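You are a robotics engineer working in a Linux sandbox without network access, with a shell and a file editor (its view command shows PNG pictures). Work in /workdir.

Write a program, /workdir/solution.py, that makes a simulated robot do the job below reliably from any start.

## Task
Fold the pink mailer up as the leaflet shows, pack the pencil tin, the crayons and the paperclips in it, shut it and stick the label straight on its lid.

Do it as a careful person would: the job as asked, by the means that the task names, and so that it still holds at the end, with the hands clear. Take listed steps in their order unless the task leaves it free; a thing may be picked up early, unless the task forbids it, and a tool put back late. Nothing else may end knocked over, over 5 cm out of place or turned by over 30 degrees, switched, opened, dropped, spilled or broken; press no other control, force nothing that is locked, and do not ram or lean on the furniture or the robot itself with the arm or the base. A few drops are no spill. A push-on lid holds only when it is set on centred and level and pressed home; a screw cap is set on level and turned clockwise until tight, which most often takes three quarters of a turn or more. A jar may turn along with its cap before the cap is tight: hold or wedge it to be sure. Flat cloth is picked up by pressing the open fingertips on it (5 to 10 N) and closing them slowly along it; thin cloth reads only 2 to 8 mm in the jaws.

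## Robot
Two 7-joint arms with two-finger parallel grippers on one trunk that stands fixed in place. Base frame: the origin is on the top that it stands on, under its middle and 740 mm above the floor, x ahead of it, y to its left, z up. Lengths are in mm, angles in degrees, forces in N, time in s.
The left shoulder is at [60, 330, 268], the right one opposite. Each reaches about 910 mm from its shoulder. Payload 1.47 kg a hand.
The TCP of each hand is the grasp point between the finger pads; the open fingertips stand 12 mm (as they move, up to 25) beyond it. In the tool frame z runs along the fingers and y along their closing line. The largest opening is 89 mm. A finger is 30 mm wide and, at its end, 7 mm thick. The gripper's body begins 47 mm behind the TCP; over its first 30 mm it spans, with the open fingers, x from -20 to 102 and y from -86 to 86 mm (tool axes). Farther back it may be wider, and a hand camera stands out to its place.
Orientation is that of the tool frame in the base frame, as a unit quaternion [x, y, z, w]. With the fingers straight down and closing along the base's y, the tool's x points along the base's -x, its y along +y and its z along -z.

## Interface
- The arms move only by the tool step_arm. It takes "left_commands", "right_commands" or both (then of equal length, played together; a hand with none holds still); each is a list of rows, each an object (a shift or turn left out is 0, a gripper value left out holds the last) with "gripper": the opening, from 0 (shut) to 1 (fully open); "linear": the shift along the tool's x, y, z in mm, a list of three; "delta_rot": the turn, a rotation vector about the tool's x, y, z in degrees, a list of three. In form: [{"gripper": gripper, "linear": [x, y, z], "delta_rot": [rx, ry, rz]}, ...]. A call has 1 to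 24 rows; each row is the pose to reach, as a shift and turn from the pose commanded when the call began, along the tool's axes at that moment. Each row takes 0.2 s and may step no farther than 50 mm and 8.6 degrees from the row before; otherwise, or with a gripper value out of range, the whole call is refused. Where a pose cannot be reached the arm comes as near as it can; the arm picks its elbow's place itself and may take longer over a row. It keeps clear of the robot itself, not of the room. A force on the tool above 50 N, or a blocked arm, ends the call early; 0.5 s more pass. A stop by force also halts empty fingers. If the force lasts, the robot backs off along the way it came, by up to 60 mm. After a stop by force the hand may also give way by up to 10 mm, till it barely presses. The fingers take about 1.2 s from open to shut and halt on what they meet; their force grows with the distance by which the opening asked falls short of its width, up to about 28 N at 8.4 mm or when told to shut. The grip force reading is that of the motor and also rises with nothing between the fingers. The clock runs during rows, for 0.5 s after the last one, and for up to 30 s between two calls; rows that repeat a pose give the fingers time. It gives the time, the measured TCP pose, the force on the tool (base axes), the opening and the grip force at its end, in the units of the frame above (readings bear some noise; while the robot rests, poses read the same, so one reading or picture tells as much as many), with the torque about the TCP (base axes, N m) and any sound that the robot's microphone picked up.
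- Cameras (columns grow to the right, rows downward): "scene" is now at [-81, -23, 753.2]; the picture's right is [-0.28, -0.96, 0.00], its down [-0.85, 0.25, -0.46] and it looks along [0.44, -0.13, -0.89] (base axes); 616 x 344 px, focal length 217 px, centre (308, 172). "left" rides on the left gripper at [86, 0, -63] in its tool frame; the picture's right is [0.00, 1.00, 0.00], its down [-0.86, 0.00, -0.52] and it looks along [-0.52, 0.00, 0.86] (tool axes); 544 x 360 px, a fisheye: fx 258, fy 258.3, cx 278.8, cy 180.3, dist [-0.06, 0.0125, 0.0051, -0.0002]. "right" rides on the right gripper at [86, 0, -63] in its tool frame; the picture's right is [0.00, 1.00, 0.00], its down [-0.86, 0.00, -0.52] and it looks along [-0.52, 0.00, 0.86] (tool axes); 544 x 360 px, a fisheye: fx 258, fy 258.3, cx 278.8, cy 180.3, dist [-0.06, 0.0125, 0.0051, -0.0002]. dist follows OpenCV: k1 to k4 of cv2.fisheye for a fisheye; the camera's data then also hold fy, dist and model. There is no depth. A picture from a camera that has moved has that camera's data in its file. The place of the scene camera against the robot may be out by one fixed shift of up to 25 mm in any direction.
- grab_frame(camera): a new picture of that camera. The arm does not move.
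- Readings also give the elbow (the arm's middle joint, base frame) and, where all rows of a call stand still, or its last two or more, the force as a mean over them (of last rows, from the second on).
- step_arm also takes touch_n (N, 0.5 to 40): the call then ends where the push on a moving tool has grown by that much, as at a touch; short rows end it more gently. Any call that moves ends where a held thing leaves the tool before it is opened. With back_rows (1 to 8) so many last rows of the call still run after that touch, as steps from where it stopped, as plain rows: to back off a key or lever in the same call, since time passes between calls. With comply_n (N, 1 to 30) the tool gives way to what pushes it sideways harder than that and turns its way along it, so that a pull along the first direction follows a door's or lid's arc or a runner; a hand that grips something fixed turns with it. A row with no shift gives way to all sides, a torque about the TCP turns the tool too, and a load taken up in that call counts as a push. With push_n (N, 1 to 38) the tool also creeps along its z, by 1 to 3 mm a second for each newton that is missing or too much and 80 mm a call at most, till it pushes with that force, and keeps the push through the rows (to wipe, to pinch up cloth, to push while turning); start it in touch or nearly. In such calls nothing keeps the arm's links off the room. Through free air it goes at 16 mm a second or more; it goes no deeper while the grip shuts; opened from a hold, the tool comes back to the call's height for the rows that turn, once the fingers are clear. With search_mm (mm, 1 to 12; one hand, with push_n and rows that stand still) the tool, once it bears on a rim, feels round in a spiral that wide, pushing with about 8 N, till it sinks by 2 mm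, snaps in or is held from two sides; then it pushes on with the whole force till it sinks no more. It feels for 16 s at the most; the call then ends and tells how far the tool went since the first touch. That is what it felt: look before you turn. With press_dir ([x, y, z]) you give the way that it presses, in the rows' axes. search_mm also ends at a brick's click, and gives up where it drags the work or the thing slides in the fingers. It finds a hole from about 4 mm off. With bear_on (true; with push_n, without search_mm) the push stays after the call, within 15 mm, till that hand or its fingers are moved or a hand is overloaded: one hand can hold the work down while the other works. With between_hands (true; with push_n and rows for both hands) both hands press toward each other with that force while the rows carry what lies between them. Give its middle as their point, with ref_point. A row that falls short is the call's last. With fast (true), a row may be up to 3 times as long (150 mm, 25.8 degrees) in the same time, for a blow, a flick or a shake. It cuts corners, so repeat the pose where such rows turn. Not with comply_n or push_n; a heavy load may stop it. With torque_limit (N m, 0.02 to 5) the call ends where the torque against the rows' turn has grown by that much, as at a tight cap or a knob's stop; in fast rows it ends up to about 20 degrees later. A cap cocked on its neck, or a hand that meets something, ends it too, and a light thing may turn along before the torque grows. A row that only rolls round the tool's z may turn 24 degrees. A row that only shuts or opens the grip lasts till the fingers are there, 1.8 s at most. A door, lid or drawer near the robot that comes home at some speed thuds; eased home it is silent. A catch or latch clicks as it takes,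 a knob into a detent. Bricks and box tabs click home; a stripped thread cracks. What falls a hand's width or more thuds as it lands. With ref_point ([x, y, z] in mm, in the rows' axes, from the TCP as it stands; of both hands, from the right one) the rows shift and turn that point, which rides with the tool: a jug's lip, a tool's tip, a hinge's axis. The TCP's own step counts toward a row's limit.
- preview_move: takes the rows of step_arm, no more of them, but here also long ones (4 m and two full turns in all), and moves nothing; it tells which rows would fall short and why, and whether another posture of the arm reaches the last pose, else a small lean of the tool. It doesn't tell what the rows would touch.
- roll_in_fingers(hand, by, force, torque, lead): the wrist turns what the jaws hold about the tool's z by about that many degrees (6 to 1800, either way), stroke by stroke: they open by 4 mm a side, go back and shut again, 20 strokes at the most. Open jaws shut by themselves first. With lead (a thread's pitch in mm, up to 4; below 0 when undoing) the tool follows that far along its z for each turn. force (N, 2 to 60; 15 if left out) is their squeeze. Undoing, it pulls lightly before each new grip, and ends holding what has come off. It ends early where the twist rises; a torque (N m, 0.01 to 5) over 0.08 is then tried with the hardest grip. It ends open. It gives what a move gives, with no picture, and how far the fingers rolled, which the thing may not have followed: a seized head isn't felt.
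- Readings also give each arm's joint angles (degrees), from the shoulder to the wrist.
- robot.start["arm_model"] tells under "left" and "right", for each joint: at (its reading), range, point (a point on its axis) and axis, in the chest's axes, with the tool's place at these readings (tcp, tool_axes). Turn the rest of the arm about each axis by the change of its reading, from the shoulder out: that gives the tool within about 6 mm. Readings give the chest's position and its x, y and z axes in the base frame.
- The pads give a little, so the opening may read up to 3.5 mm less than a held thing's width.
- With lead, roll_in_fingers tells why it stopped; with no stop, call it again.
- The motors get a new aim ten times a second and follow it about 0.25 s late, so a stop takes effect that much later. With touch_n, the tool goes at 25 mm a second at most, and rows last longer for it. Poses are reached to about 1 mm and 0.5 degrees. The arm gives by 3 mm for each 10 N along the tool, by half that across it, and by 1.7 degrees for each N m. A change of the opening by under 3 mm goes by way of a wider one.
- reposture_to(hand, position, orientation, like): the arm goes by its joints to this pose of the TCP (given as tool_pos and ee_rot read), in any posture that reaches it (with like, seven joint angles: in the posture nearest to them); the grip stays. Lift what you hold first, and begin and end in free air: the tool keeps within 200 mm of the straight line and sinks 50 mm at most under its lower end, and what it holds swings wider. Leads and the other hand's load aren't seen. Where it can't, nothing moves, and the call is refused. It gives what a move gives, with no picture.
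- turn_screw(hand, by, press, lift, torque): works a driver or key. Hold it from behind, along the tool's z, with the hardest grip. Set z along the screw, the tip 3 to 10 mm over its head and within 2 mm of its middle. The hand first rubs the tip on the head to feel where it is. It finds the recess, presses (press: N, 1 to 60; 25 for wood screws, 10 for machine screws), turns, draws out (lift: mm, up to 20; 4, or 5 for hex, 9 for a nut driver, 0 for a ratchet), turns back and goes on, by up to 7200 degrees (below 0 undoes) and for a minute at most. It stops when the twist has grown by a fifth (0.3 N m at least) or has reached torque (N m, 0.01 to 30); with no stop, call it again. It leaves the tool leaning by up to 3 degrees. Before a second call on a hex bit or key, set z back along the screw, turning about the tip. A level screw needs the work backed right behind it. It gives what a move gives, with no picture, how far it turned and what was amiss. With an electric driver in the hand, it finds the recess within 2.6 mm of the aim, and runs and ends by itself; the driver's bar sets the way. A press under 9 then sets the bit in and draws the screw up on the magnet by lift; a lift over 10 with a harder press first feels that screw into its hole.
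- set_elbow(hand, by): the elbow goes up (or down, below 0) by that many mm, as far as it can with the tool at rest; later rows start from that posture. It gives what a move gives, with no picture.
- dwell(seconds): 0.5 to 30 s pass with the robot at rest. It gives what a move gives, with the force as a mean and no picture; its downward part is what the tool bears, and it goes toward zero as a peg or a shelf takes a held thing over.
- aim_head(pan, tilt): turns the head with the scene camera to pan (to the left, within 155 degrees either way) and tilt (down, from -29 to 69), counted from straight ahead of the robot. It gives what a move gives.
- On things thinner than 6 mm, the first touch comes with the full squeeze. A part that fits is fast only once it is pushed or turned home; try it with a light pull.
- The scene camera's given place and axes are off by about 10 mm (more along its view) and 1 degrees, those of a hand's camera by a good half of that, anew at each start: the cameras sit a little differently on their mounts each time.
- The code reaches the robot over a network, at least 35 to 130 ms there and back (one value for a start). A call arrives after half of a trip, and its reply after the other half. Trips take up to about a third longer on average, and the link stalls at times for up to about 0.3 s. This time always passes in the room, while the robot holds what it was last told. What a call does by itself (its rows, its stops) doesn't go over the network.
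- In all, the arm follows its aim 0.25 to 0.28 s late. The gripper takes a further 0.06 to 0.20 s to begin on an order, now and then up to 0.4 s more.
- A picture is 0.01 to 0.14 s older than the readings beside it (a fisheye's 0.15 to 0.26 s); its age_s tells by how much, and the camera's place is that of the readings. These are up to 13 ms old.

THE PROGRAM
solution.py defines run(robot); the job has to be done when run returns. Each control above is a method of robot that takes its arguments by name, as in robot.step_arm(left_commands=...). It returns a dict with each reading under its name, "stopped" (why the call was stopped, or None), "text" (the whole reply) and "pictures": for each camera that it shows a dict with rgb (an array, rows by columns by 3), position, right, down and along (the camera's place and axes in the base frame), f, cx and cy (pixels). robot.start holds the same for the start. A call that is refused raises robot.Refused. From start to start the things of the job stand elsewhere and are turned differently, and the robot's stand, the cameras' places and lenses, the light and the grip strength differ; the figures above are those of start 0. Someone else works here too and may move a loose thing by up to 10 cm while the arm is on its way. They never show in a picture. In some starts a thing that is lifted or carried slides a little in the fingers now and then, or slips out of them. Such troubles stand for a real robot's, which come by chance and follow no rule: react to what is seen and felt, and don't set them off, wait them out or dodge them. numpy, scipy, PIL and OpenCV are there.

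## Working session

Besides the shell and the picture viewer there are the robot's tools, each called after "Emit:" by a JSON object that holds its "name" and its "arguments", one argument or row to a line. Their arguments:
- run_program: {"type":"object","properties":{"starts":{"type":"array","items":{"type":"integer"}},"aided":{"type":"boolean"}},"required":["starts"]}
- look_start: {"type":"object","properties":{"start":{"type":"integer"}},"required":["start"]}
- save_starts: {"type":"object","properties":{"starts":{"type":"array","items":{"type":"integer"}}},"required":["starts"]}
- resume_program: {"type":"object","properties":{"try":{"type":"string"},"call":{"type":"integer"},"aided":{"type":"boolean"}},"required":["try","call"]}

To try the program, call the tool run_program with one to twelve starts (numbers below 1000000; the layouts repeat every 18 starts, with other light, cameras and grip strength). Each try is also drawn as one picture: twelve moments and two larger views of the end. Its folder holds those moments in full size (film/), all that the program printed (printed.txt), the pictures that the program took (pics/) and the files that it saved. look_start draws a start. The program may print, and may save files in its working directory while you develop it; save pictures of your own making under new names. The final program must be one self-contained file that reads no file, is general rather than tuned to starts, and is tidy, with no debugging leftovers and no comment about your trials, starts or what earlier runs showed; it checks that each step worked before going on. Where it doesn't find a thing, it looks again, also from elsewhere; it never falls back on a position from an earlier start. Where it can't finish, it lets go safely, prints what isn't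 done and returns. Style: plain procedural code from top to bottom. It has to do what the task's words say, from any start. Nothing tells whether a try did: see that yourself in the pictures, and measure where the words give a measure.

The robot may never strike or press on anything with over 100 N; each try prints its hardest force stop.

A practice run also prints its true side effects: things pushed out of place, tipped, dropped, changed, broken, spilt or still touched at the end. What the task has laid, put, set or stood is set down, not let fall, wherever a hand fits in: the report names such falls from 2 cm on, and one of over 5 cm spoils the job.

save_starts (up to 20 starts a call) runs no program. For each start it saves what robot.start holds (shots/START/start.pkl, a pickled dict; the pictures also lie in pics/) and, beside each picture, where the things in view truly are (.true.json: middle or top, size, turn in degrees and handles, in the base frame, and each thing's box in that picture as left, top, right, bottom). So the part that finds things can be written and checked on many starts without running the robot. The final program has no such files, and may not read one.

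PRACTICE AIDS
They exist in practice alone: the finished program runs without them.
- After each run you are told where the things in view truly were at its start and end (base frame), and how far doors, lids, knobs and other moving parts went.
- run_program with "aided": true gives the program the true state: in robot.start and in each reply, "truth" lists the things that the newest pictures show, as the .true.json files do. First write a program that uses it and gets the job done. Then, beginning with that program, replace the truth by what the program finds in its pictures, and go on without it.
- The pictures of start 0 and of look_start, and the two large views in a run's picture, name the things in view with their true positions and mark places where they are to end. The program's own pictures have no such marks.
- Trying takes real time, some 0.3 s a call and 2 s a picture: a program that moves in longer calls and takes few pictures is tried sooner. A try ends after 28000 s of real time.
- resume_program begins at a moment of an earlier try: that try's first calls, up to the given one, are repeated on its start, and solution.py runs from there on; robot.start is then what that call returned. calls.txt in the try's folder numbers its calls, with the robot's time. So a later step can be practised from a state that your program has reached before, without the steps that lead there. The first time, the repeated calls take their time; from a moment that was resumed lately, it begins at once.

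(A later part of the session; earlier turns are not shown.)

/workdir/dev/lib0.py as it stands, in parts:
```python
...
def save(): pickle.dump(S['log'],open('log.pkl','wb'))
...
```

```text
truly, at the start (base frame, mm): pink mailer middle [240.0, -167.0, 2.0], turned 98.0 degrees; pencil tin middle [-11.0, -448.0, 8.0], turned 106.0 degrees; pink mailer inside top [236.0, -167.0, 3.0], turned 98.0 degrees; crayons middle [152.0, -464.0, 9.0], turned 21.0 degrees; paperclips middle [228.0, -592.0, 8.0], turned -58.0 degrees; label middle [-1.0, 157.0, 75.0], turned 86.0 degrees; pink mailer right front ear middle [322.0, -21.0, 2.0], turned to -0.0 degrees (shut 90.0, open 0.0); pink mailer front wall middle [341.0, -153.0, 2.0], turned to 0.0 degrees (shut 90.0, open 0.0); pink mailer right outer wall middle [221.0, -22.0, 2.0], turned to -0.0 degrees (shut 90.0, open 0.0); pink mailer right wall top middle [215.0, 18.0, 2.0], turned to 0.0 degrees (shut 90.0, open 0.0); pink mailer right inner wall middle [210.0, 58.0, 2.0], turned to 0.0 degrees (shut 90.0, open 0.0); pink mailer left front ear middle [358.0, -286.0, 2.0], turned to -0.0 degrees (shut 90.0, open 0.0); pink mailer right back ear middle [123.0, -47.0, 2.0], turned to 0.0 degrees (shut 90.0, open 0.0)
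truly, at the end (base frame, mm): label middle [307.0, -34.0, 76.0], turned 85.0 degrees; pink mailer left wall top middle [299.0, -152.0, 77.0], turned to 82.0 degrees (shut 90.0, open 0.0); pink mailer left outer wall middle [299.0, -155.0, 39.0], turned to 89.7 degrees (shut 90.0, open 0.0); pink mailer left inner wall middle [299.0, -148.0, 40.0], turned to 97.3 degrees (shut 90.0, open 0.0); pink mailer right wall top middle [314.0, 58.0, 77.0], turned to 82.3 degrees (shut 90.0, open 0.0); pink mailer lid middle [306.0, -47.0, 74.0], turned to 91.1 degrees (shut 90.0, open 0.0); pink mailer front wall middle [371.0, -52.0, 39.0], turned to 89.2 degrees (shut 90.0, open 0.0); pink mailer right outer wall middle [315.0, 61.0, 39.0], turned to 89.7 degrees (shut 90.0, open 0.0); pink mailer right inner wall middle [314.0, 54.0, 40.0], turned to 97.1 degrees (shut 90.0, open 0.0)
truly, parts that move: pink mailer right front ear turns from 90 (shut) to 0 (open) degrees: -0 at the start, -6.3 to 148 on the way, 89.6 at the end; pink mailer front wall turns from 90 (shut) to 0 (open) degrees: 0 at the start, 0 to 139 on the way, 89.2 at the end; pink mailer right outer wall turns from 90 (shut) to 0 (open) degrees: -0 at the start, -0.2 to 90.3 on the way, 89.7 at the end; pink mailer right wall top turns from 90 (shut) to 0 (open) degrees: 0 at the start, 0 to 82.3 on the way, 82.3 at the end; pink mailer right inner wall turns from 90 (shut) to 0 (open) degrees: 0 at the start, 0 to 109.7 on the way, 97.1 at the end; pink mailer left front ear turns from 90 (shut) to 0 (open) degrees: -0 at the start, -6.3 to 148.9 on the way, 89.6 at the end; pink mailer right back ear turns from 90 (shut) to 0 (open) degrees: 0 at the start, -73.2 to 160.7 on the way, 89.6 at the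 end; pink mailer left inner wall turns from 90 (shut) to 0 (open) degrees: 0 at the start, 0 to 110.4 on the way, 97.3 at the end
The mailer is folded, packed, shut and labelled.

start 153: the program ran to its end; ended at 942 s after 522 calls; force stops 1, the hardest at 50 N; side effects: none; picture: runs/091_start153/film.png
truly, at the start (base frame, mm): pink mailer middle [281.0, 83.0, 2.0], turned 78.0 degrees; pencil tin middle [202.0, -346.0, 8.0], turned 119.0 degrees; pink mailer inside top [278.0, 84.0, 3.0], turned 78.0 degrees; crayons middle [340.0, -223.0, 9.0], turned -81.0 degrees; paperclips middle [69.0, -139.0, 8.0], turned -79.0 degrees; label middle [287.0, 498.0, 75.0], turned 128.0 degrees; pink mailer right front ear middle [408.0, 193.0, 2.0], turned to -0.0 degrees (shut 90.0, open 0.0); pink mailer left front ear middle [351.0, -69.0, 2.0], turned to -0.0 degrees (shut 90.0, open 0.0); pink mailer right outer wall middle [312.0, 226.0, 2.0], turned to -0.0 degrees (shut 90.0, open 0.0); pink mailer front wall middle [380.0, 62.0, 2.0], turned to 0.0 degrees (shut 90.0, open 0.0); pink mailer right wall top middle [321.0, 266.0, 2.0], turned to 0.0 degrees (shut 90.0, open 0.0); pink mailer right inner wall middle [330.0, 305.0, 2.0], turned to 0.0 degrees (shut 90.0, open 0.0); pink mailer left wall top middle [242.0, -99.0, 2.0], turned to 0.0 degrees (shut 90.0, open 0.0); pink mailer left outer wall middle [251.0, -59.0, 2.0], turned to -0.0 degrees (shut 90.0, open 0.0); pink mailer left inner wall middle [233.0, -139.0, 2.0], turned to 0.0 degrees (shut 90.0, open 0.0); pink mailer right back ear middle [212.0, 235.0, 2.0], turned to 0.0 degrees (shut 90.0, open 0.0)
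truly, at the end (base frame, mm): label middle [360.0, 61.0, 76.0], turned 94.0 degrees; pink mailer right wall top middle [353.0, 154.0, 77.0], turned to 89.7 degrees (shut 90.0, open 0.0); label feeder middle [261.0, 477.0, 38.0], turned 128.0 degrees; pink mailer right outer wall middle [352.0, 157.0, 39.0], turned to 89.6 degrees (shut 90.0, open 0.0); pink mailer right lid wing middle [352.0, 141.0, 46.0], turned to 99.0 degrees (shut 90.0, open 0.0); pink mailer right inner wall middle [353.0, 150.0, 40.0], turned to 89.8 degrees (shut 90.0, open 0.0); pink mailer left wall top middle [366.0, -56.0, 77.0], turned to 81.9 degrees (shut 90.0, open 0.0); pink mailer lid middle [359.0, 49.0, 74.0], turned to 91.1 degrees (shut 90.0, open 0.0); pink mailer left outer wall middle [366.0, -60.0, 39.0], turned to 89.7 degrees (shut 90.0, open 0.0); pink mailer left inner wall middle [366.0, -53.0, 41.0], turned to 97.5 degrees (shut 90.0, open 0.0); pink mailer front wall middle [424.0, 53.0, 39.0], turned to 89.2 degrees (shut 90.0, open 0.0); pink mailer tuck flap middle [421.0, 53.0, 38.0], turned to 88.6 degrees (shut 90.0, open 0.0)
truly, parts that move: pink mailer right front ear turns from 90 (shut) to 0 (open) degrees: -0 at the start, -6.2 to 150.2 on the way, 89.6 at the end; pink mailer left front ear turns from 90 (shut) to 0 (open) degrees: -0 at the start, -6.2 to 147.4 on the way, 89.6 at the end; pink mailer right outer wall turns from 90 (shut) to 0 (open) degrees: -0 at the start, -0.1 to 90.3 on the way, 89.6 at the end; pink mailer front wall turns from 90 (shut) to 0 (open) degrees: 0 at the start, 0 to 138.9 on the way, 89.2 at the end; pink mailer right wall top turns from 90 (shut) to 0 (open) degrees: 0 at the start, 0 to 99.3 on the way, 89.7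 at the end; pink mailer right inner wall turns from 90 (shut) to 0 (open) degrees: 0 at the start, 0 to 108.2 on the way, 89.8 at the end; pink mailer left wall top turns from 90 (shut) to 0 (open) degrees: 0 at the start, 0 to 81.9 on the way, 81.9 at the end; pink mailer left outer wall turns from 90 (shut) to 0 (open) degrees: -0 at the start, -0.1 to 90.3 on the way, 89.7 at the end
The mailer is folded, packed, shut and labelled.

start 154: the program ran to its end; ended at 999 s after 537 calls; force stops 0; side effects: none; picture: runs/091_start154/film.png
truly, at the start (base frame, mm): pink mailer middle [242.0, 185.0, 2.0], turned 70.0 degrees; pencil tin middle [25.0, -145.0, 8.0], turned 83.0 degrees; pink mailer inside top [238.0, 186.0, 3.0], turned 70.0 degrees; crayons middle [354.0, -111.0, 9.0], turned 179.0 degrees; paperclips middle [309.0, -245.0, 8.0], turned -60.0 degrees; label middle [207.0, 564.0, 75.0], turned 82.0 degrees; pink mailer right front ear middle [382.0, 276.0, 2.0], turned to -0.0 degrees (shut 90.0, open 0.0); pink mailer right outer wall middle [292.0, 322.0, 2.0], turned to -0.0 degrees (shut 90.0, open 0.0); pink mailer right wall top middle [306.0, 360.0, 2.0], turned to 0.0 degrees (shut 90.0, open 0.0); pink mailer right inner wall middle [320.0, 398.0, 2.0], turned to 0.0 degrees (shut 90.0, open 0.0); pink mailer front wall middle [337.0, 150.0, 2.0], turned to 0.0 degrees (shut 90.0, open 0.0); pink mailer left front ear middle [290.0, 24.0, 2.0], turned to -0.0 degrees (shut 90.0, open 0.0); pink mailer right back ear middle [194.0, 345.0, 2.0], turned to 0.0 degrees (shut 90.0, open 0.0); pink mailer back wall middle [147.0, 219.0, 2.0], turned to -0.0 degrees (shut 90.0, open 0.0); pink mailer left outer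 wall middle [192.0, 47.0, 2.0], turned to -0.0 degrees (shut 90.0, open 0.0); pink mailer right lid wing middle [95.0, 371.0, 2.0], turned to 0.0 degrees (shut 90.0, open 0.0)
truly, at the end (base frame, mm): label middle [356.0, 61.0, 76.0], turned 93.0 degrees; pink mailer right wall top middle [351.0, 155.0, 77.0], turned to 82.0 degrees (shut 90.0, open 0.0); pink mailer right outer wall middle [350.0, 158.0, 39.0], turned to 89.7 degrees (shut 90.0, open 0.0); pink mailer right inner wall middle [351.0, 151.0, 41.0], turned to 97.4 degrees (shut 90.0, open 0.0); pink mailer right lid wing middle [350.0, 142.0, 46.0], turned to 100.2 degrees (shut 90.0, open 0.0); pink mailer left wall top middle [365.0, -55.0, 77.0], turned to 83.1 degrees (shut 90.0, open 0.0); pink mailer lid middle [358.0, 50.0, 74.0], turned to 91.1 degrees (shut 90.0, open 0.0); label feeder middle [174.0, 568.0, 38.0], turned 82.0 degrees; pink mailer left outer wall middle [366.0, -58.0, 39.0], turned to 89.7 degrees (shut 90.0, open 0.0); pink mailer front wall middle [422.0, 55.0, 39.0], turned to 89.2 degrees (shut 90.0, open 0.0); pink mailer tuck flap middle [419.0, 54.0, 38.0], turned to 88.6 degrees (shut 90.0, open 0.0); pink mailer left inner wall middle [365.0, -51.0, 40.0], turned to 96.4 degrees (shut 90.0, open 0.0)
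truly, parts that move: pink mailer right front ear turns from 90 (shut) to 0 (open) degrees: -0 at the start, -5.7 to 149.8 on the way, 89.6 at the end; pink mailer right outer wall turns from 90 (shut) to 0 (open) degrees: -0 at the start, -0.1 to 92.3 on the way, 89.7 at the end; pink mailer right wall top turns from 90 (shut) to 0 (open) degrees: 0 at the start, 0 to 99.5 on the way, 82 at the end; pink mailer right inner wall turns from 90 (shut) to 0 (open) degrees: 0 at the start, 0 to 108.1 on the way, 97.4 at the end; pink mailer front wall turns from 90 (shut) to 0 (open) degrees: 0 at the start, 0 to 138.6 on the way, 89.2 at the end; pink mailer left front ear turns from 90 (shut) to 0 (open) degrees: -0 at the start, -5.7 to 147.3 on the way, 89.6 at the end; pink mailer right back ear turns from 90 (shut) to 0 (open) degrees: 0 at the start, -73.1 to 153.6 on the way, 89.6 at the end; pink mailer back wall turns from 90 (shut) to 0 (open) degrees: -0 at the start, -0 to 160.6 on the way, 91 at the end
The mailer is folded, packed, shut and labelled.

start 155: the program ran to its end; ended at 915 s after 493 calls; force stops 0; side effects: none; picture: runs/091_start155/film.png
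truly, at the start (base frame, mm): pink mailer middle [267.0, 105.0, 2.0], turned 61.0 degrees; pencil tin middle [42.0, -183.0, 8.0], turned -131.0 degrees; pink mailer inside top [264.0, 107.0, 3.0], turned 61.0 degrees; crayons middle [154.0, -229.0, 9.0], turned 85.0 degrees; paperclips middle [270.0, -219.0, 8.0], turned 124.0 degrees; label middle [138.0, 472.0, 75.0], turned 54.0 degrees; pink mailer left front ear middle [291.0, -61.0, 2.0], turned to -0.0 degrees (shut 90.0, open 0.0); pink mailer front wall middle [356.0, 56.0, 2.0], turned to 0.0 degrees (shut 90.0, open 0.0); pink mailer right outer wall middle [338.0, 233.0, 2.0], turned to -0.0 degrees (shut 90.0, open 0.0); pink mailer right front ear middle [420.0, 174.0, 2.0], turned to -0.0 degrees (shut 90.0, open 0.0); pink mailer right wall top middle [357.0, 268.0, 2.0], turned to 0.0 degrees (shut 90.0, open 0.0); pink mailer left outer wall middle [197.0, -23.0, 2.0], turned to -0.0 degrees (shut 90.0, open 0.0); pink mailer right inner wall middle [377.0, 304.0, 2.0], turned to 0.0 degrees (shut 90.0, open 0.0); pink mailer right back ear middle [244.0, 270.0, 2.0], turned to 0.0 degrees (shut 90.0, open 0.0); pink mailer left wall top middle [177.0, -59.0, 2.0], turned to 0.0 degrees (shut 90.0, open 0.0); pink mailer back wall middle [178.0, 154.0, 2.0], turned to -0.0 degrees (shut 90.0, open 0.0)
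truly, at the end (base frame, mm): label middle [357.0, 63.0, 76.0], turned 94.0 degrees; pink mailer right wall top middle [352.0, 155.0, 77.0], turned to 82.0 degrees (shut 90.0, open 0.0); pink mailer right outer wall middle [352.0, 159.0, 39.0], turned to 89.7 degrees (shut 90.0, open 0.0); pink mailer right inner wall middle [352.0, 152.0, 41.0], turned to 97.4 degrees (shut 90.0, open 0.0); pink mailer right lid wing middle [352.0, 142.0, 46.0], turned to 100.3 degrees (shut 90.0, open 0.0); pink mailer left wall top middle [367.0, -54.0, 77.0], turned to 81.6 degrees (shut 90.0, open 0.0); pink mailer lid middle [359.0, 50.0, 74.0], turned to 91.1 degrees (shut 90.0, open 0.0); pink mailer left outer wall middle [367.0, -58.0, 39.0], turned to 89.7 degrees (shut 90.0, open 0.0); pink mailer front wall middle [424.0, 55.0, 39.0], turned to 89.2 degrees (shut 90.0, open 0.0); pink mailer tuck flap middle [421.0, 55.0, 38.0], turned to 88.6 degrees (shut 90.0, open 0.0); pink mailer left inner wall middle [366.0, -51.0, 41.0], turned to 97.8 degrees (shut 90.0, open 0.0); label feeder middle [111.0, 491.0, 38.0], turned 54.0 degrees
truly, parts that move: pink mailer left front ear turns from 90 (shut) to 0 (open) degrees: -0 at the start, -5.2 to 149.2 on the way, 89.6 at the end; pink mailer front wall turns from 90 (shut) to 0 (open) degrees: 0 at the start, 0 to 138.3 on the way, 89.2 at the end; pink mailer right outer wall turns from 90 (shut) to 0 (open) degrees: -0 at the start, -0.1 to 93 on the way, 89.7 at the end; pink mailer right front ear turns from 90 (shut) to 0 (open) degrees: -0 at the start, -5.2 to 150.7 on the way, 89.6 at the end; pink mailer right wall top turns from 90 (shut) to 0 (open) degrees: 0 at the start, 0 to 98.3 on the way, 82 at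 the end; pink mailer left outer wall turns from 90 (shut) to 0 (open) degrees: -0 at the start, -0.1 to 90.3 on the way, 89.7 at the end; pink mailer right inner wall turns from 90 (shut) to 0 (open) degrees: 0 at the start, 0 to 108 on the way, 97.4 at the end; pink mailer right back ear turns from 90 (shut) to 0 (open) degrees: 0 at the start, -73.7 to 155.2 on the way, 89.6 at the end
The mailer is folded, packed, shut and labelled.

start 156: the program ran to its end; ended at 972 s after 531 calls; force stops 0; side effects: none; picture: runs/091_start156/film.png
truly, at the start (base frame, mm): pink mailer middle [243.0, 150.0, 2.0], turned 61.0 degrees; pencil tin middle [34.0, -206.0, 8.0], turned 162.0 degrees; pink mailer inside top [239.0, 152.0, 3.0], turned 61.0 degrees; crayons middle [194.0, -182.0, 9.0], turned 3.0 degrees; paperclips middle [346.0, -170.0, 8.0], turned 34.0 degrees; pink mailer right inner wall middle [354.0, 348.0, 2.0], turned to 0.0 degrees (shut 90.0, open 0.0); pink mailer right wall top middle [334.0, 313.0, 2.0], turned to 0.0 degrees (shut 90.0, open 0.0); pink mailer right front ear middle [395.0, 218.0, 2.0], turned to -0.0 degrees (shut 90.0, open 0.0); pink mailer right outer wall middle [314.0, 277.0, 2.0], turned to -0.0 degrees (shut 90.0, open 0.0); pink mailer left front ear middle [264.0, -16.0, 2.0], turned to -0.0 degrees (shut 90.0, open 0.0); pink mailer right back ear middle [221.0, 316.0, 2.0], turned to 0.0 degrees (shut 90.0, open 0.0); pink mailer front wall middle [331.0, 100.0, 2.0], turned to 0.0 degrees (shut 90.0, open 0.0); pink mailer left outer wall middle [171.0, 23.0, 2.0], turned to -0.0 degrees (shut 90.0, open 0.0); pink mailer left wall top middle [151.0, -13.0, 2.0], turned to 0.0 degrees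 (shut 90.0, open 0.0); pink mailer left inner wall middle [131.0, -48.0, 2.0], turned to 0.0 degrees (shut 90.0, open 0.0); pink mailer right lid wing middle [128.0, 358.0, 2.0], turned to 0.0 degrees (shut 90.0, open 0.0)
truly, at the end (base frame, mm): label middle [359.0, 59.0, 76.0], turned 94.0 degrees; pink mailer right wall top middle [353.0, 155.0, 77.0], turned to 89.5 degrees (shut 90.0, open 0.0); pink mailer right outer wall middle [353.0, 158.0, 39.0], turned to 89.6 degrees (shut 90.0, open 0.0); pink mailer right lid wing middle [353.0, 143.0, 46.0], turned to 97.8 degrees (shut 90.0, open 0.0); pink mailer right inner wall middle [353.0, 151.0, 40.0], turned to 90.0 degrees (shut 90.0, open 0.0); pink mailer left wall top middle [368.0, -55.0, 77.0], turned to 90.6 degrees (shut 90.0, open 0.0); pink mailer lid middle [360.0, 50.0, 74.0], turned to 91.1 degrees (shut 90.0, open 0.0); pink mailer left outer wall middle [368.0, -58.0, 39.0], turned to 89.6 degrees (shut 90.0, open 0.0); pink mailer front wall middle [425.0, 55.0, 39.0], turned to 89.2 degrees (shut 90.0, open 0.0); pink mailer tuck flap middle [422.0, 54.0, 38.0], turned to 88.6 degrees (shut 90.0, open 0.0); pink mailer left inner wall middle [368.0, -51.0, 39.0], turned to 88.9 degrees (shut 90.0, open 0.0); pink mailer left lid wing middle [366.0, -42.0, 46.0], turned to 98.8 degrees (shut 90.0, open 0.0); label feeder middle [94.0, 488.0, 38.0], turned 76.0 degrees
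truly, parts that move: pink mailer right inner wall turns from 90 (shut) to 0 (open) degrees: 0 at the start, 0 to 108.9 on the way, 90 at the end; pink mailer right wall top turns from 90 (shut) to 0 (open) degrees: 0 at the start, 0 to 99.3 on the way, 89.5 at the end; pink mailer right front ear turns from 90 (shut) to 0 (open) degrees: -0 at the start, -5.7 to 151.5 on the way, 89.6 at the end; pink mailer right outer wall turns from 90 (shut) to 0 (open) degrees: -0 at the start, -0.1 to 90.3 on the way, 89.6 at the end; pink mailer left front ear turns from 90 (shut) to 0 (open) degrees: -0 at the start, -5.7 to 146.5 on the way, 89.6 at the end; pink mailer right back ear turns from 90 (shut) to 0 (open) degrees: 0 at the start, -71 to 154.3 on the way, 89.6 at the end; pink mailer front wall turns from 90 (shut) to 0 (open) degrees: 0 at the start, 0 to 138.6 on the way, 89.2 at the end; pink mailer left outer wall turns from 90 (shut) to 0 (open) degrees: -0 at the start, -0.2 to 90.3 on the way, 89.6 at the end
The mailer is folded, packed, shut and labelled.

start 157: the program ran to its end; ended at 987 s after 565 calls; force stops 0; side effects: none; picture: runs/091_start157/film.png
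truly, at the start (base frame, mm): pink mailer middle [278.0, 188.0, 2.0], turned 75.0 degrees; pencil tin middle [94.0, -230.0, 8.0], turned 175.0 degrees; pink mailer inside top [274.0, 189.0, 3.0], turned 75.0 degrees; crayons middle [279.0, -212.0, 9.0], turned 172.0 degrees; paperclips middle [333.0, -125.0, 8.0], turned -100.0 degrees; label middle [48.0, 537.0, 75.0], turned 59.0 degrees; pink mailer left front ear middle [341.0, 33.0, 2.0], turned to -0.0 degrees (shut 90.0, open 0.0); pink mailer right outer wall middle [315.0, 329.0, 2.0], turned to -0.0 degrees (shut 90.0, open 0.0); pink mailer right front ear middle [409.0, 292.0, 2.0], turned to -0.0 degrees (shut 90.0, open 0.0); pink mailer right wall top middle [326.0, 368.0, 2.0], turned to 0.0 degrees (shut 90.0, open 0.0); pink mailer left inner wall middle [220.0, -32.0, 2.0], turned to 0.0 degrees (shut 90.0, open 0.0); pink mailer left wall top middle [231.0, 7.0, 2.0], turned to 0.0 degrees (shut 90.0, open 0.0); pink mailer left outer wall middle [241.0, 47.0, 2.0], turned to -0.0 degrees (shut 90.0, open 0.0); pink mailer right inner wall middle [336.0, 407.0, 2.0], turned to 0.0 degrees (shut 90.0, open 0.0); pink mailer front wall middle [376.0, 162.0, 2.0], turned to 0.0 degrees (shut 90.0, open 0.0); pink mailer right back ear middle [215.0, 343.0, 2.0], turned to 0.0 degrees (shut 90.0, open 0.0)
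truly, at the end (base frame, mm): label middle [351.0, 62.0, 76.0], turned 94.0 degrees; pink mailer right wall top middle [345.0, 154.0, 77.0], turned to 82.5 degrees (shut 90.0, open 0.0); pink mailer right outer wall middle [345.0, 157.0, 39.0], turned to 89.7 degrees (shut 90.0, open 0.0); pink mailer right inner wall middle [346.0, 150.0, 40.0], turned to 96.9 degrees (shut 90.0, open 0.0); pink mailer right lid wing middle [345.0, 142.0, 46.0], turned to 98.1 degrees (shut 90.0, open 0.0); pink mailer left wall top middle [361.0, -56.0, 77.0], turned to 81.3 degrees (shut 90.0, open 0.0); pink mailer lid middle [353.0, 49.0, 74.0], turned to 91.1 degrees (shut 90.0, open 0.0); pink mailer left outer wall middle [361.0, -59.0, 39.0], turned to 89.7 degrees (shut 90.0, open 0.0); pink mailer front wall middle [418.0, 54.0, 39.0], turned to 89.2 degrees (shut 90.0, open 0.0); pink mailer tuck flap middle [415.0, 54.0, 38.0], turned to 88.6 degrees (shut 90.0, open 0.0); pink mailer left inner wall middle [361.0, -52.0, 41.0], turned to 98.1 degrees (shut 90.0, open 0.0)
truly, parts that move: pink mailer left front ear turns from 90 (shut) to 0 (open) degrees: -0 at the start, -5.3 to 148.4 on the way, 89.6 at the end; pink mailer right outer wall turns from 90 (shut) to 0 (open) degrees: -0 at the start, -0.1 to 93.4 on the way, 89.7 at the end; pink mailer right front ear turns from 90 (shut) to 0 (open) degrees: -0 at the start, -5.3 to 148.9 on the way, 89.6 at the end; pink mailer right wall top turns from 90 (shut) to 0 (open) degrees: 0 at the start, 0 to 99.1 on the way, 82.5 at the end; pink mailer left inner wall turns from 90 (shut) to 0 (open) degrees: 0 at the start, 0 to 110.1 on the way, 98.1 at the end; pink mailer left wall top turns from 90 (shut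) to 0 (open) degrees: 0 at the start, 0 to 81.8 on the way, 81.3 at the end; pink mailer left outer wall turns from 90 (shut) to 0 (open) degrees: -0 at the start, -0.1 to 90.4 on the way, 89.7 at the end; pink mailer right inner wall turns from 90 (shut) to 0 (open) degrees: 0 at the start, 0 to 109.2 on the way, 96.9 at the end
The mailer is folded, packed, shut and labelled.

start 158: the program ran to its end; ended at 903 s after 503 calls; force stops 0; side effects: none; picture: runs/091_start158/film.png
truly, at the start (base frame, mm): pink mailer middle [277.0, -150.0, 2.0], turned 108.0 degrees; pencil tin middle [93.0, -507.0, 8.0], turned 59.0 degrees; pink mailer inside top [273.0, -151.0, 3.0], turned 108.0 degrees; crayons middle [209.0, -488.0, 9.0], turned -61.0 degrees; paperclips middle [311.0, -505.0, 8.0], turned 15.0 degrees; label middle [94.0, 139.0, 75.0], turned 76.0 degrees; pink mailer front wall middle [373.0, -118.0, 2.0], turned to 0.0 degrees (shut 90.0, open 0.0); pink mailer right front ear middle [330.0, 8.0, 2.0], turned to -0.0 degrees (shut 90.0, open 0.0); pink mailer left front ear middle [414.0, -246.0, 2.0], turned to -0.0 degrees (shut 90.0, open 0.0); pink mailer right outer wall middle [231.0, -11.0, 2.0], turned to -0.0 degrees (shut 90.0, open 0.0); pink mailer left outer wall middle [322.0, -289.0, 2.0], turned to -0.0 degrees (shut 90.0, open 0.0); pink mailer right wall top middle [218.0, 27.0, 2.0], turned to 0.0 degrees (shut 90.0, open 0.0); pink mailer left wall top middle [335.0, -328.0, 2.0], turned to 0.0 degrees (shut 90.0, open 0.0); pink mailer right inner wall middle [206.0, 66.0, 2.0], turned to 0.0 degrees (shut 90.0, open 0.0); pink mailer back wall middle [180.0, -182.0, 2.0], turned to -0.0 degrees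 (shut 90.0, open 0.0); pink mailer left inner wall middle [348.0, -366.0, 2.0], turned to 0.0 degrees (shut 90.0, open 0.0)
truly, at the end (base frame, mm): label middle [358.0, -37.0, 76.0], turned 86.0 degrees; pink mailer left wall top middle [349.0, -156.0, 77.0], turned to 82.3 degrees (shut 90.0, open 0.0); pink mailer left outer wall middle [349.0, -159.0, 39.0], turned to 89.7 degrees (shut 90.0, open 0.0); pink mailer left inner wall middle [349.0, -152.0, 40.0], turned to 97.1 degrees (shut 90.0, open 0.0); pink mailer left lid wing middle [349.0, -144.0, 46.0], turned to 98.4 degrees (shut 90.0, open 0.0); pink mailer right wall top middle [363.0, 54.0, 77.0], turned to 81.9 degrees (shut 90.0, open 0.0); pink mailer lid middle [356.0, -51.0, 74.0], turned to 91.1 degrees (shut 90.0, open 0.0); pink mailer right outer wall middle [364.0, 57.0, 39.0], turned to 89.7 degrees (shut 90.0, open 0.0); pink mailer front wall middle [421.0, -55.0, 39.0], turned to 89.2 degrees (shut 90.0, open 0.0); pink mailer tuck flap middle [418.0, -55.0, 38.0], turned to 88.6 degrees (shut 90.0, open 0.0); pink mailer right inner wall middle [363.0, 50.0, 41.0], turned to 97.5 degrees (shut 90.0, open 0.0)
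truly, parts that move: pink mailer front wall turns from 90 (shut) to 0 (open) degrees: 0 at the start, 0 to 138.5 on the way, 89.2 at the end; pink mailer right front ear turns from 90 (shut) to 0 (open) degrees: -0 at the start, -5.5 to 149.1 on the way, 89.6 at the end; pink mailer left front ear turns from 90 (shut) to 0 (open) degrees: -0 at the start, -5.5 to 149.3 on the way, 89.6 at the end; pink mailer right outer wall turns from 90 (shut) to 0 (open) degrees: -0 at the start, -0.1 to 90.4 on the way, 89.7 at the end; pink mailer left outer wall turns from 90 (shut) to 0 (open) degrees: -0 at the start, -0.1 to 90.3 on the way, 89.7 at the end; pink mailer right wall top turns from 90 (shut) to 0 (open) degrees: 0 at the start, 0 to 81.9 on the way, 81.9 at the end; pink mailer left wall top turns from 90 (shut) to 0 (open) degrees: 0 at the start, 0 to 99.4 on the way, 82.3 at the end; pink mailer right inner wall turns from 90 (shut) to 0 (open) degrees: 0 at the start, 0 to 110.6 on the way, 97.5 at the end
The mailer is folded, packed, shut and labelled.

start 159: the program ran to its end; ended at 1307 s after 712 calls; force stops 0; side effects: none; picture: runs/091_start159/film.png
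truly, at the start (base frame, mm): pink mailer middle [113.0, -151.0, 2.0], turned -93.0 degrees; pencil tin middle [323.0, 153.0, 8.0], turned 153.0 degrees; pink mailer inside top [117.0, -151.0, 3.0], turned -93.0 degrees; crayons middle [169.0, 237.0, 9.0], turned -62.0 degrees; paperclips middle [69.0, 216.0, 8.0], turned 121.0 degrees; label middle [289.0, -464.0, 75.0], turned -87.0 degrees; leaflet middle [549.0, -125.0, 133.0], turned -91.0 degrees; pink mailer right lid wing middle [307.0, -287.0, 2.0], turned to 0.0 degrees (shut 90.0, open 0.0); pink mailer tuck flap middle [410.0, -167.0, 2.0], turned to -0.0 degrees (shut 90.0, open 0.0); pink mailer lid middle [314.0, -162.0, 2.0], turned to -0.0 degrees (shut 90.0, open 0.0); pink mailer left lid wing middle [321.0, -37.0, 2.0], turned to 0.0 degrees (shut 90.0, open 0.0); label feeder middle [322.0, -463.0, 38.0], turned -87.0 degrees; pink mailer right back ear middle [206.0, -290.0, 2.0], turned to 0.0 degrees (shut 90.0, open 0.0); pink mailer back wall middle [215.0, -156.0, 2.0], turned to -0.0 degrees (shut 90.0, open 0.0); pink mailer left back ear middle [221.0, -23.0, 2.0], turned to 0.0 degrees (shut 90.0, open 0.0); pink mailer left inner wall middle [126.0, 76.0, 2.0], turned to 0.0 degrees (shut 90.0, open 0.0)
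truly, at the end (base frame, mm): pink mailer middle [323.0, 51.0, 2.0], turned 94.0 degrees; label middle [326.0, 61.0, 76.0], turned -85.0 degrees; label feeder middle [322.0, -463.0, 38.0], turned -87.0 degrees; pink mailer right wall top middle [316.0, 156.0, 77.0], turned to 89.0 degrees (shut 90.0, open 0.0); pink mailer right outer wall middle [316.0, 159.0, 39.0], turned to 89.6 degrees (shut 90.0, open 0.0); pink mailer right inner wall middle [316.0, 152.0, 40.0], turned to 90.4 degrees (shut 90.0, open 0.0); pink mailer right lid wing middle [316.0, 143.0, 46.0], turned to 99.8 degrees (shut 90.0, open 0.0); leaflet middle [550.0, -125.0, 133.0], turned -91.0 degrees; pink mailer left wall top middle [331.0, -54.0, 77.0], turned to 81.8 degrees (shut 90.0, open 0.0); pink mailer lid middle [323.0, 51.0, 74.0], turned to 91.1 degrees (shut 90.0, open 0.0); pink mailer front wall middle [388.0, 55.0, 39.0], turned to 89.2 degrees (shut 90.0, open 0.0); pink mailer tuck flap middle [385.0, 55.0, 38.0], turned to 88.6 degrees (shut 90.0, open 0.0); pink mailer left outer wall middle [331.0, -57.0, 39.0], turned to 89.7 degrees (shut 90.0, open 0.0); pink mailer left inner wall middle [330.0, -50.0, 41.0], turned to 97.6 degrees (shut 90.0, open 0.0)
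truly, parts that move: pink mailer right lid wing turns from 90 (shut) to 0 (open) degrees: 0 at the start, 0 to 170.3 on the way, 99.8 at the end; pink mailer tuck flap turns from 90 (shut) to 0 (open) degrees: -0 at the start, -1.1 to 128.1 on the way, 88.6 at the end; pink mailer lid turns from 90 (shut) to 0 (open) degrees: -0 at the start, -13.3 to 91.1 on the way, 91.1 at the end; pink mailer left lid wing turns from 90 (shut) to 0 (open) degrees: 0 at the start, 0 to 165.2 on the way, 96.3 at the end; pink mailer right back ear turns from 90 (shut) to 0 (open) degrees: 0 at the start, -73.4 to 155.1 on the way, 89.6 at the end; pink mailer back wall turns from 90 (shut) to 0 (open) degrees: -0 at the start, -0 to 160.7 on the way, 91 at the end; pink mailer left back ear turns from 90 (shut) to 0 (open) degrees: 0 at the start, -73.4 to 155.4 on the way, 89.6 at the end; pink mailer left inner wall turns from 90 (shut) to 0 (open) degrees: 0 at the start, 0 to 109.2 on the way, 97.6 at the end
The mailer is folded, packed, shut and labelled.

start 160: the program ran to its end; ended at 917 s after 527 calls; force stops 0; side effects: none; picture: runs/091_start160/film.png
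truly, at the start (base frame, mm): pink mailer middle [246.0, -178.0, 2.0], turned 75.0 degrees; pencil tin middle [188.0, -563.0, 8.0], turned 171.0 degrees; pink mailer inside top [242.0, -177.0, 3.0], turned 75.0 degrees; crayons middle [101.0, -664.0, 9.0], turned 150.0 degrees; paperclips middle [313.0, -427.0, 8.0], turned -11.0 degrees; label middle [23.0, 141.0, 75.0], turned 54.0 degrees; pink mailer right front ear middle [378.0, -75.0, 2.0], turned to -0.0 degrees (shut 90.0, open 0.0); pink mailer right inner wall middle [306.0, 41.0, 2.0], turned to 0.0 degrees (shut 90.0, open 0.0); pink mailer right wall top middle [295.0, 2.0, 2.0], turned to 0.0 degrees (shut 90.0, open 0.0); pink mailer right outer wall middle [284.0, -37.0, 2.0], turned to -0.0 degrees (shut 90.0, open 0.0); pink mailer front wall middle [344.0, -205.0, 2.0], turned to 0.0 degrees (shut 90.0, open 0.0); pink mailer right back ear middle [184.0, -23.0, 2.0], turned to 0.0 degrees (shut 90.0, open 0.0); pink mailer left inner wall middle [186.0, -397.0, 2.0], turned to 0.0 degrees (shut 90.0, open 0.0)
truly, at the end (base frame, mm): label middle [316.0, -39.0, 76.0], turned 84.0 degrees; pink mailer left wall top middle [306.0, -154.0, 77.0], turned to 89.6 degrees (shut 90.0, open 0.0); pink mailer left outer wall middle [305.0, -158.0, 39.0], turned to 89.6 degrees (shut 90.0, open 0.0); pink mailer left inner wall middle [306.0, -151.0, 40.0], turned to 89.9 degrees (shut 90.0, open 0.0); pink mailer left lid wing middle [306.0, -141.0, 46.0], turned to 100.3 degrees (shut 90.0, open 0.0); pink mailer right wall top middle [325.0, 55.0, 77.0], turned to 82.1 degrees (shut 90.0, open 0.0); pink mailer lid middle [315.0, -50.0, 74.0], turned to 91.1 degrees (shut 90.0, open 0.0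); pink mailer front wall middle [380.0, -56.0, 39.0], turned to 89.2 degrees (shut 90.0, open 0.0); pink mailer right outer wall middle [325.0, 58.0, 39.0], turned to 89.7 degrees (shut 90.0, open 0.0); pink mailer right inner wall middle [325.0, 51.0, 40.0], turned to 97.3 degrees (shut 90.0, open 0.0)
truly, parts that move: pink mailer right front ear turns from 90 (shut) to 0 (open) degrees: -0 at the start, -5.5 to 145.7 on the way, 89.6 at the end; pink mailer right inner wall turns from 90 (shut) to 0 (open) degrees: 0 at the start, 0 to 109 on the way, 97.3 at the end; pink mailer right wall top turns from 90 (shut) to 0 (open) degrees: 0 at the start, 0 to 82.1 on the way, 82.1 at the end; pink mailer right outer wall turns from 90 (shut) to 0 (open) degrees: -0 at the start, -0.2 to 90.3 on the way, 89.7 at the end; pink mailer front wall turns from 90 (shut) to 0 (open) degrees: 0 at the start, 0 to 138.5 on the way, 89.2 at the end; pink mailer right back ear turns from 90 (shut) to 0 (open) degrees: 0 at the start, -74.9 to 163.4 on the way, 89.6 at the end; pink mailer left inner wall turns from 90 (shut) to 0 (open) degrees: 0 at the start, 0 to 108.6 on the way, 89.9 at the end; pink mailer left front ear turns from 90 (shut) to 0 (open) degrees: -0 at the start, -5.5 to 152.1 on the way, 89.6 at the end
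The mailer is folded, packed, shut and labelled.
```

```bash
cd /workdir; ls runs/091_start153 runs/091_start153/film | head -40; grep -n -i -E "force|stop" runs/091_start153/calls.txt | cut -c1-200 | head -30; ls runs/091_start153/pics | wc -l
```

```text
runs/091_start153:
calls.txt
film
film.png
pics
printed.txt
solution.py

runs/091_start153/film:
00_0s.png
01_48s.png
02_99s.png
03_154s.png
04_236s.png
05_335s.png
06_519s.png
07_580s.png
08_656s.png
09_766s.png
10_856s.png
11_942s.png
158
```

View /workdir/runs/091_start153/film.png

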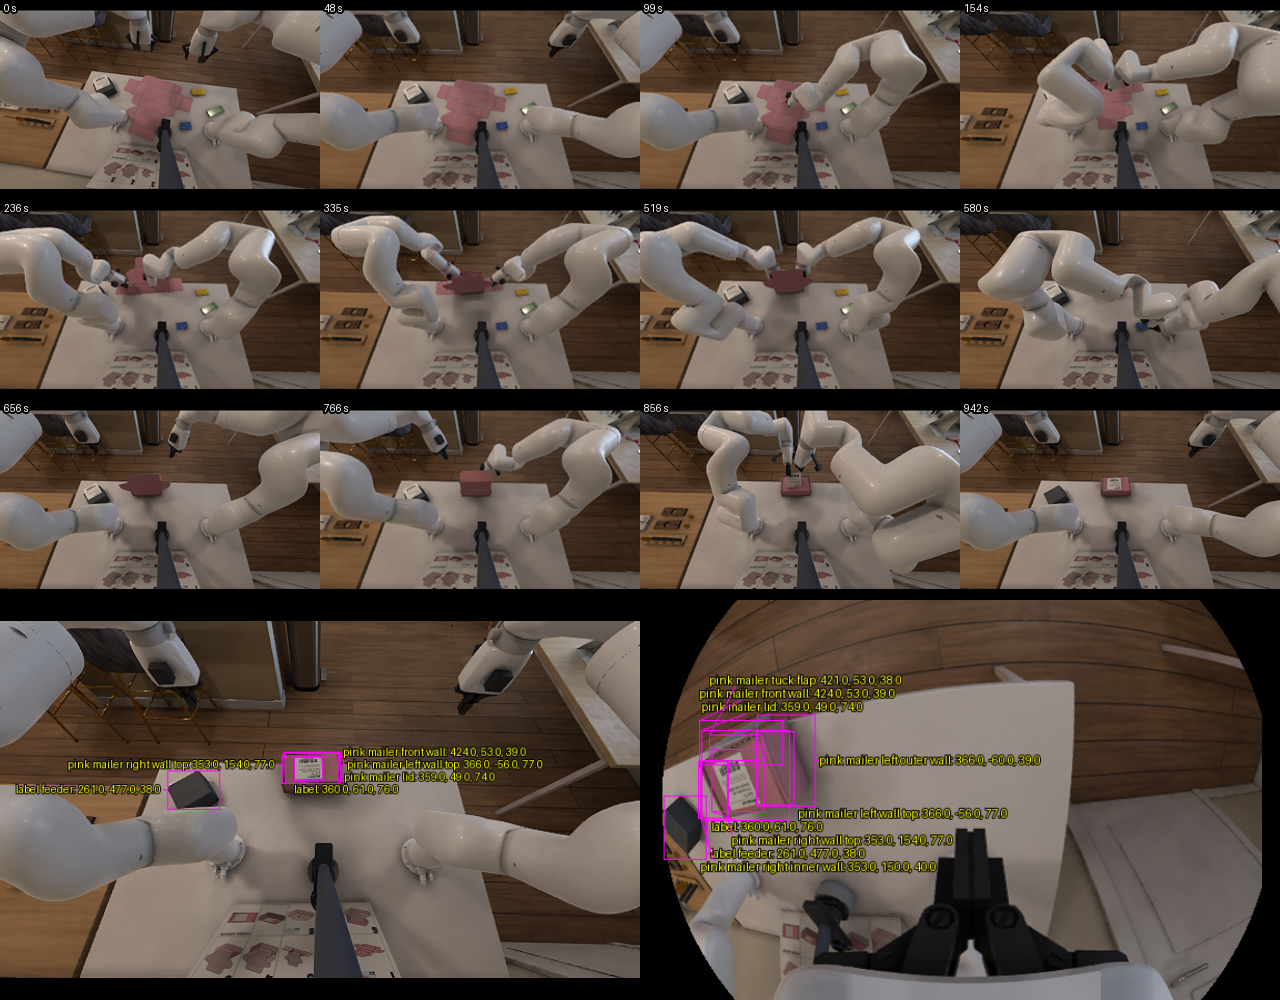

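```bash
cd /workdir && head -3 runs/091_start153/calls.txt | cut -c1-250; awk '{print length($0)}' runs/091_start153/calls.txt | sort -n | tail -2; cut -c1-200 runs/091_start153/calls.txt | sed 's/[0-9.]\+//g' | sort | uniq -c | sort -rn | head -20; python - <<'E'
import glob
from PIL import Image
ims=[]
for s in range(149,161):
    fs=sorted(glob.glob(f'/workdir/runs/091_start{s}/pics/*.png'))
    fs=[f for f in fs if 'scene' not in f]
    ims.append(Image.open(fs[-1]).convert('RGB').resize((408,270)))
o=Image.new('RGB',(408*4,270*3))
for k,i in enumerate(ims): o.paste(i,(k%4*408,k//4*270))
o.save('/workdir/pics/a.png')
E
```

```text
1 1.1 s aim_head
2 3.1 s step_arm
3 7.0 s reposture_to
24
24
    307   s step_arm
     88   s reposture_to
     76   s grab_frame
     50   s dwell
      1   s aim_head
```

View /workdir/pics/a.png

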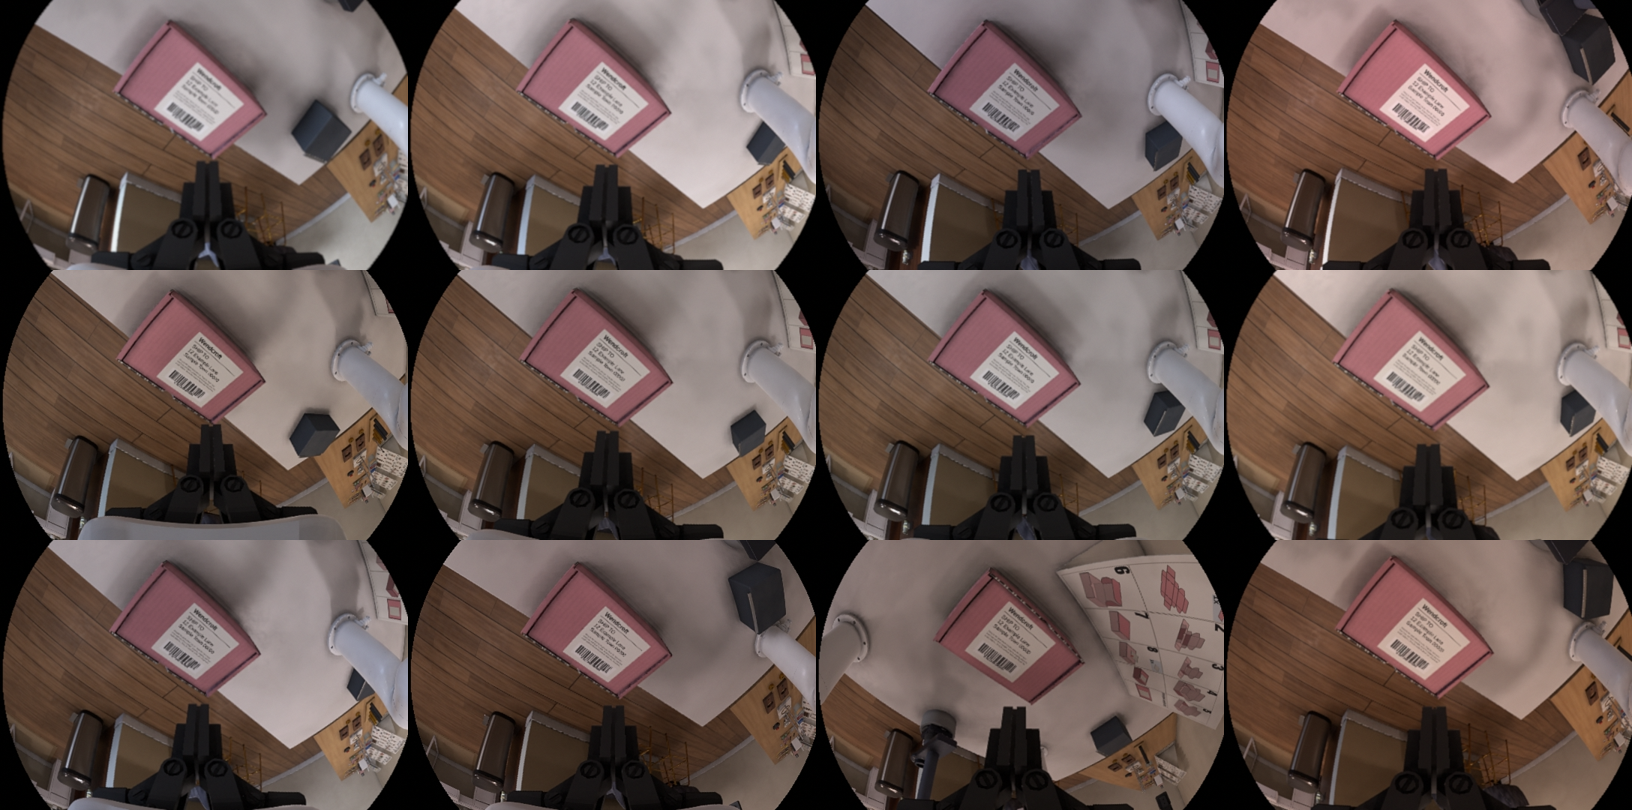

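```bash
cd /workdir && ./b core see job dbg
```

```text
08:35:18
```

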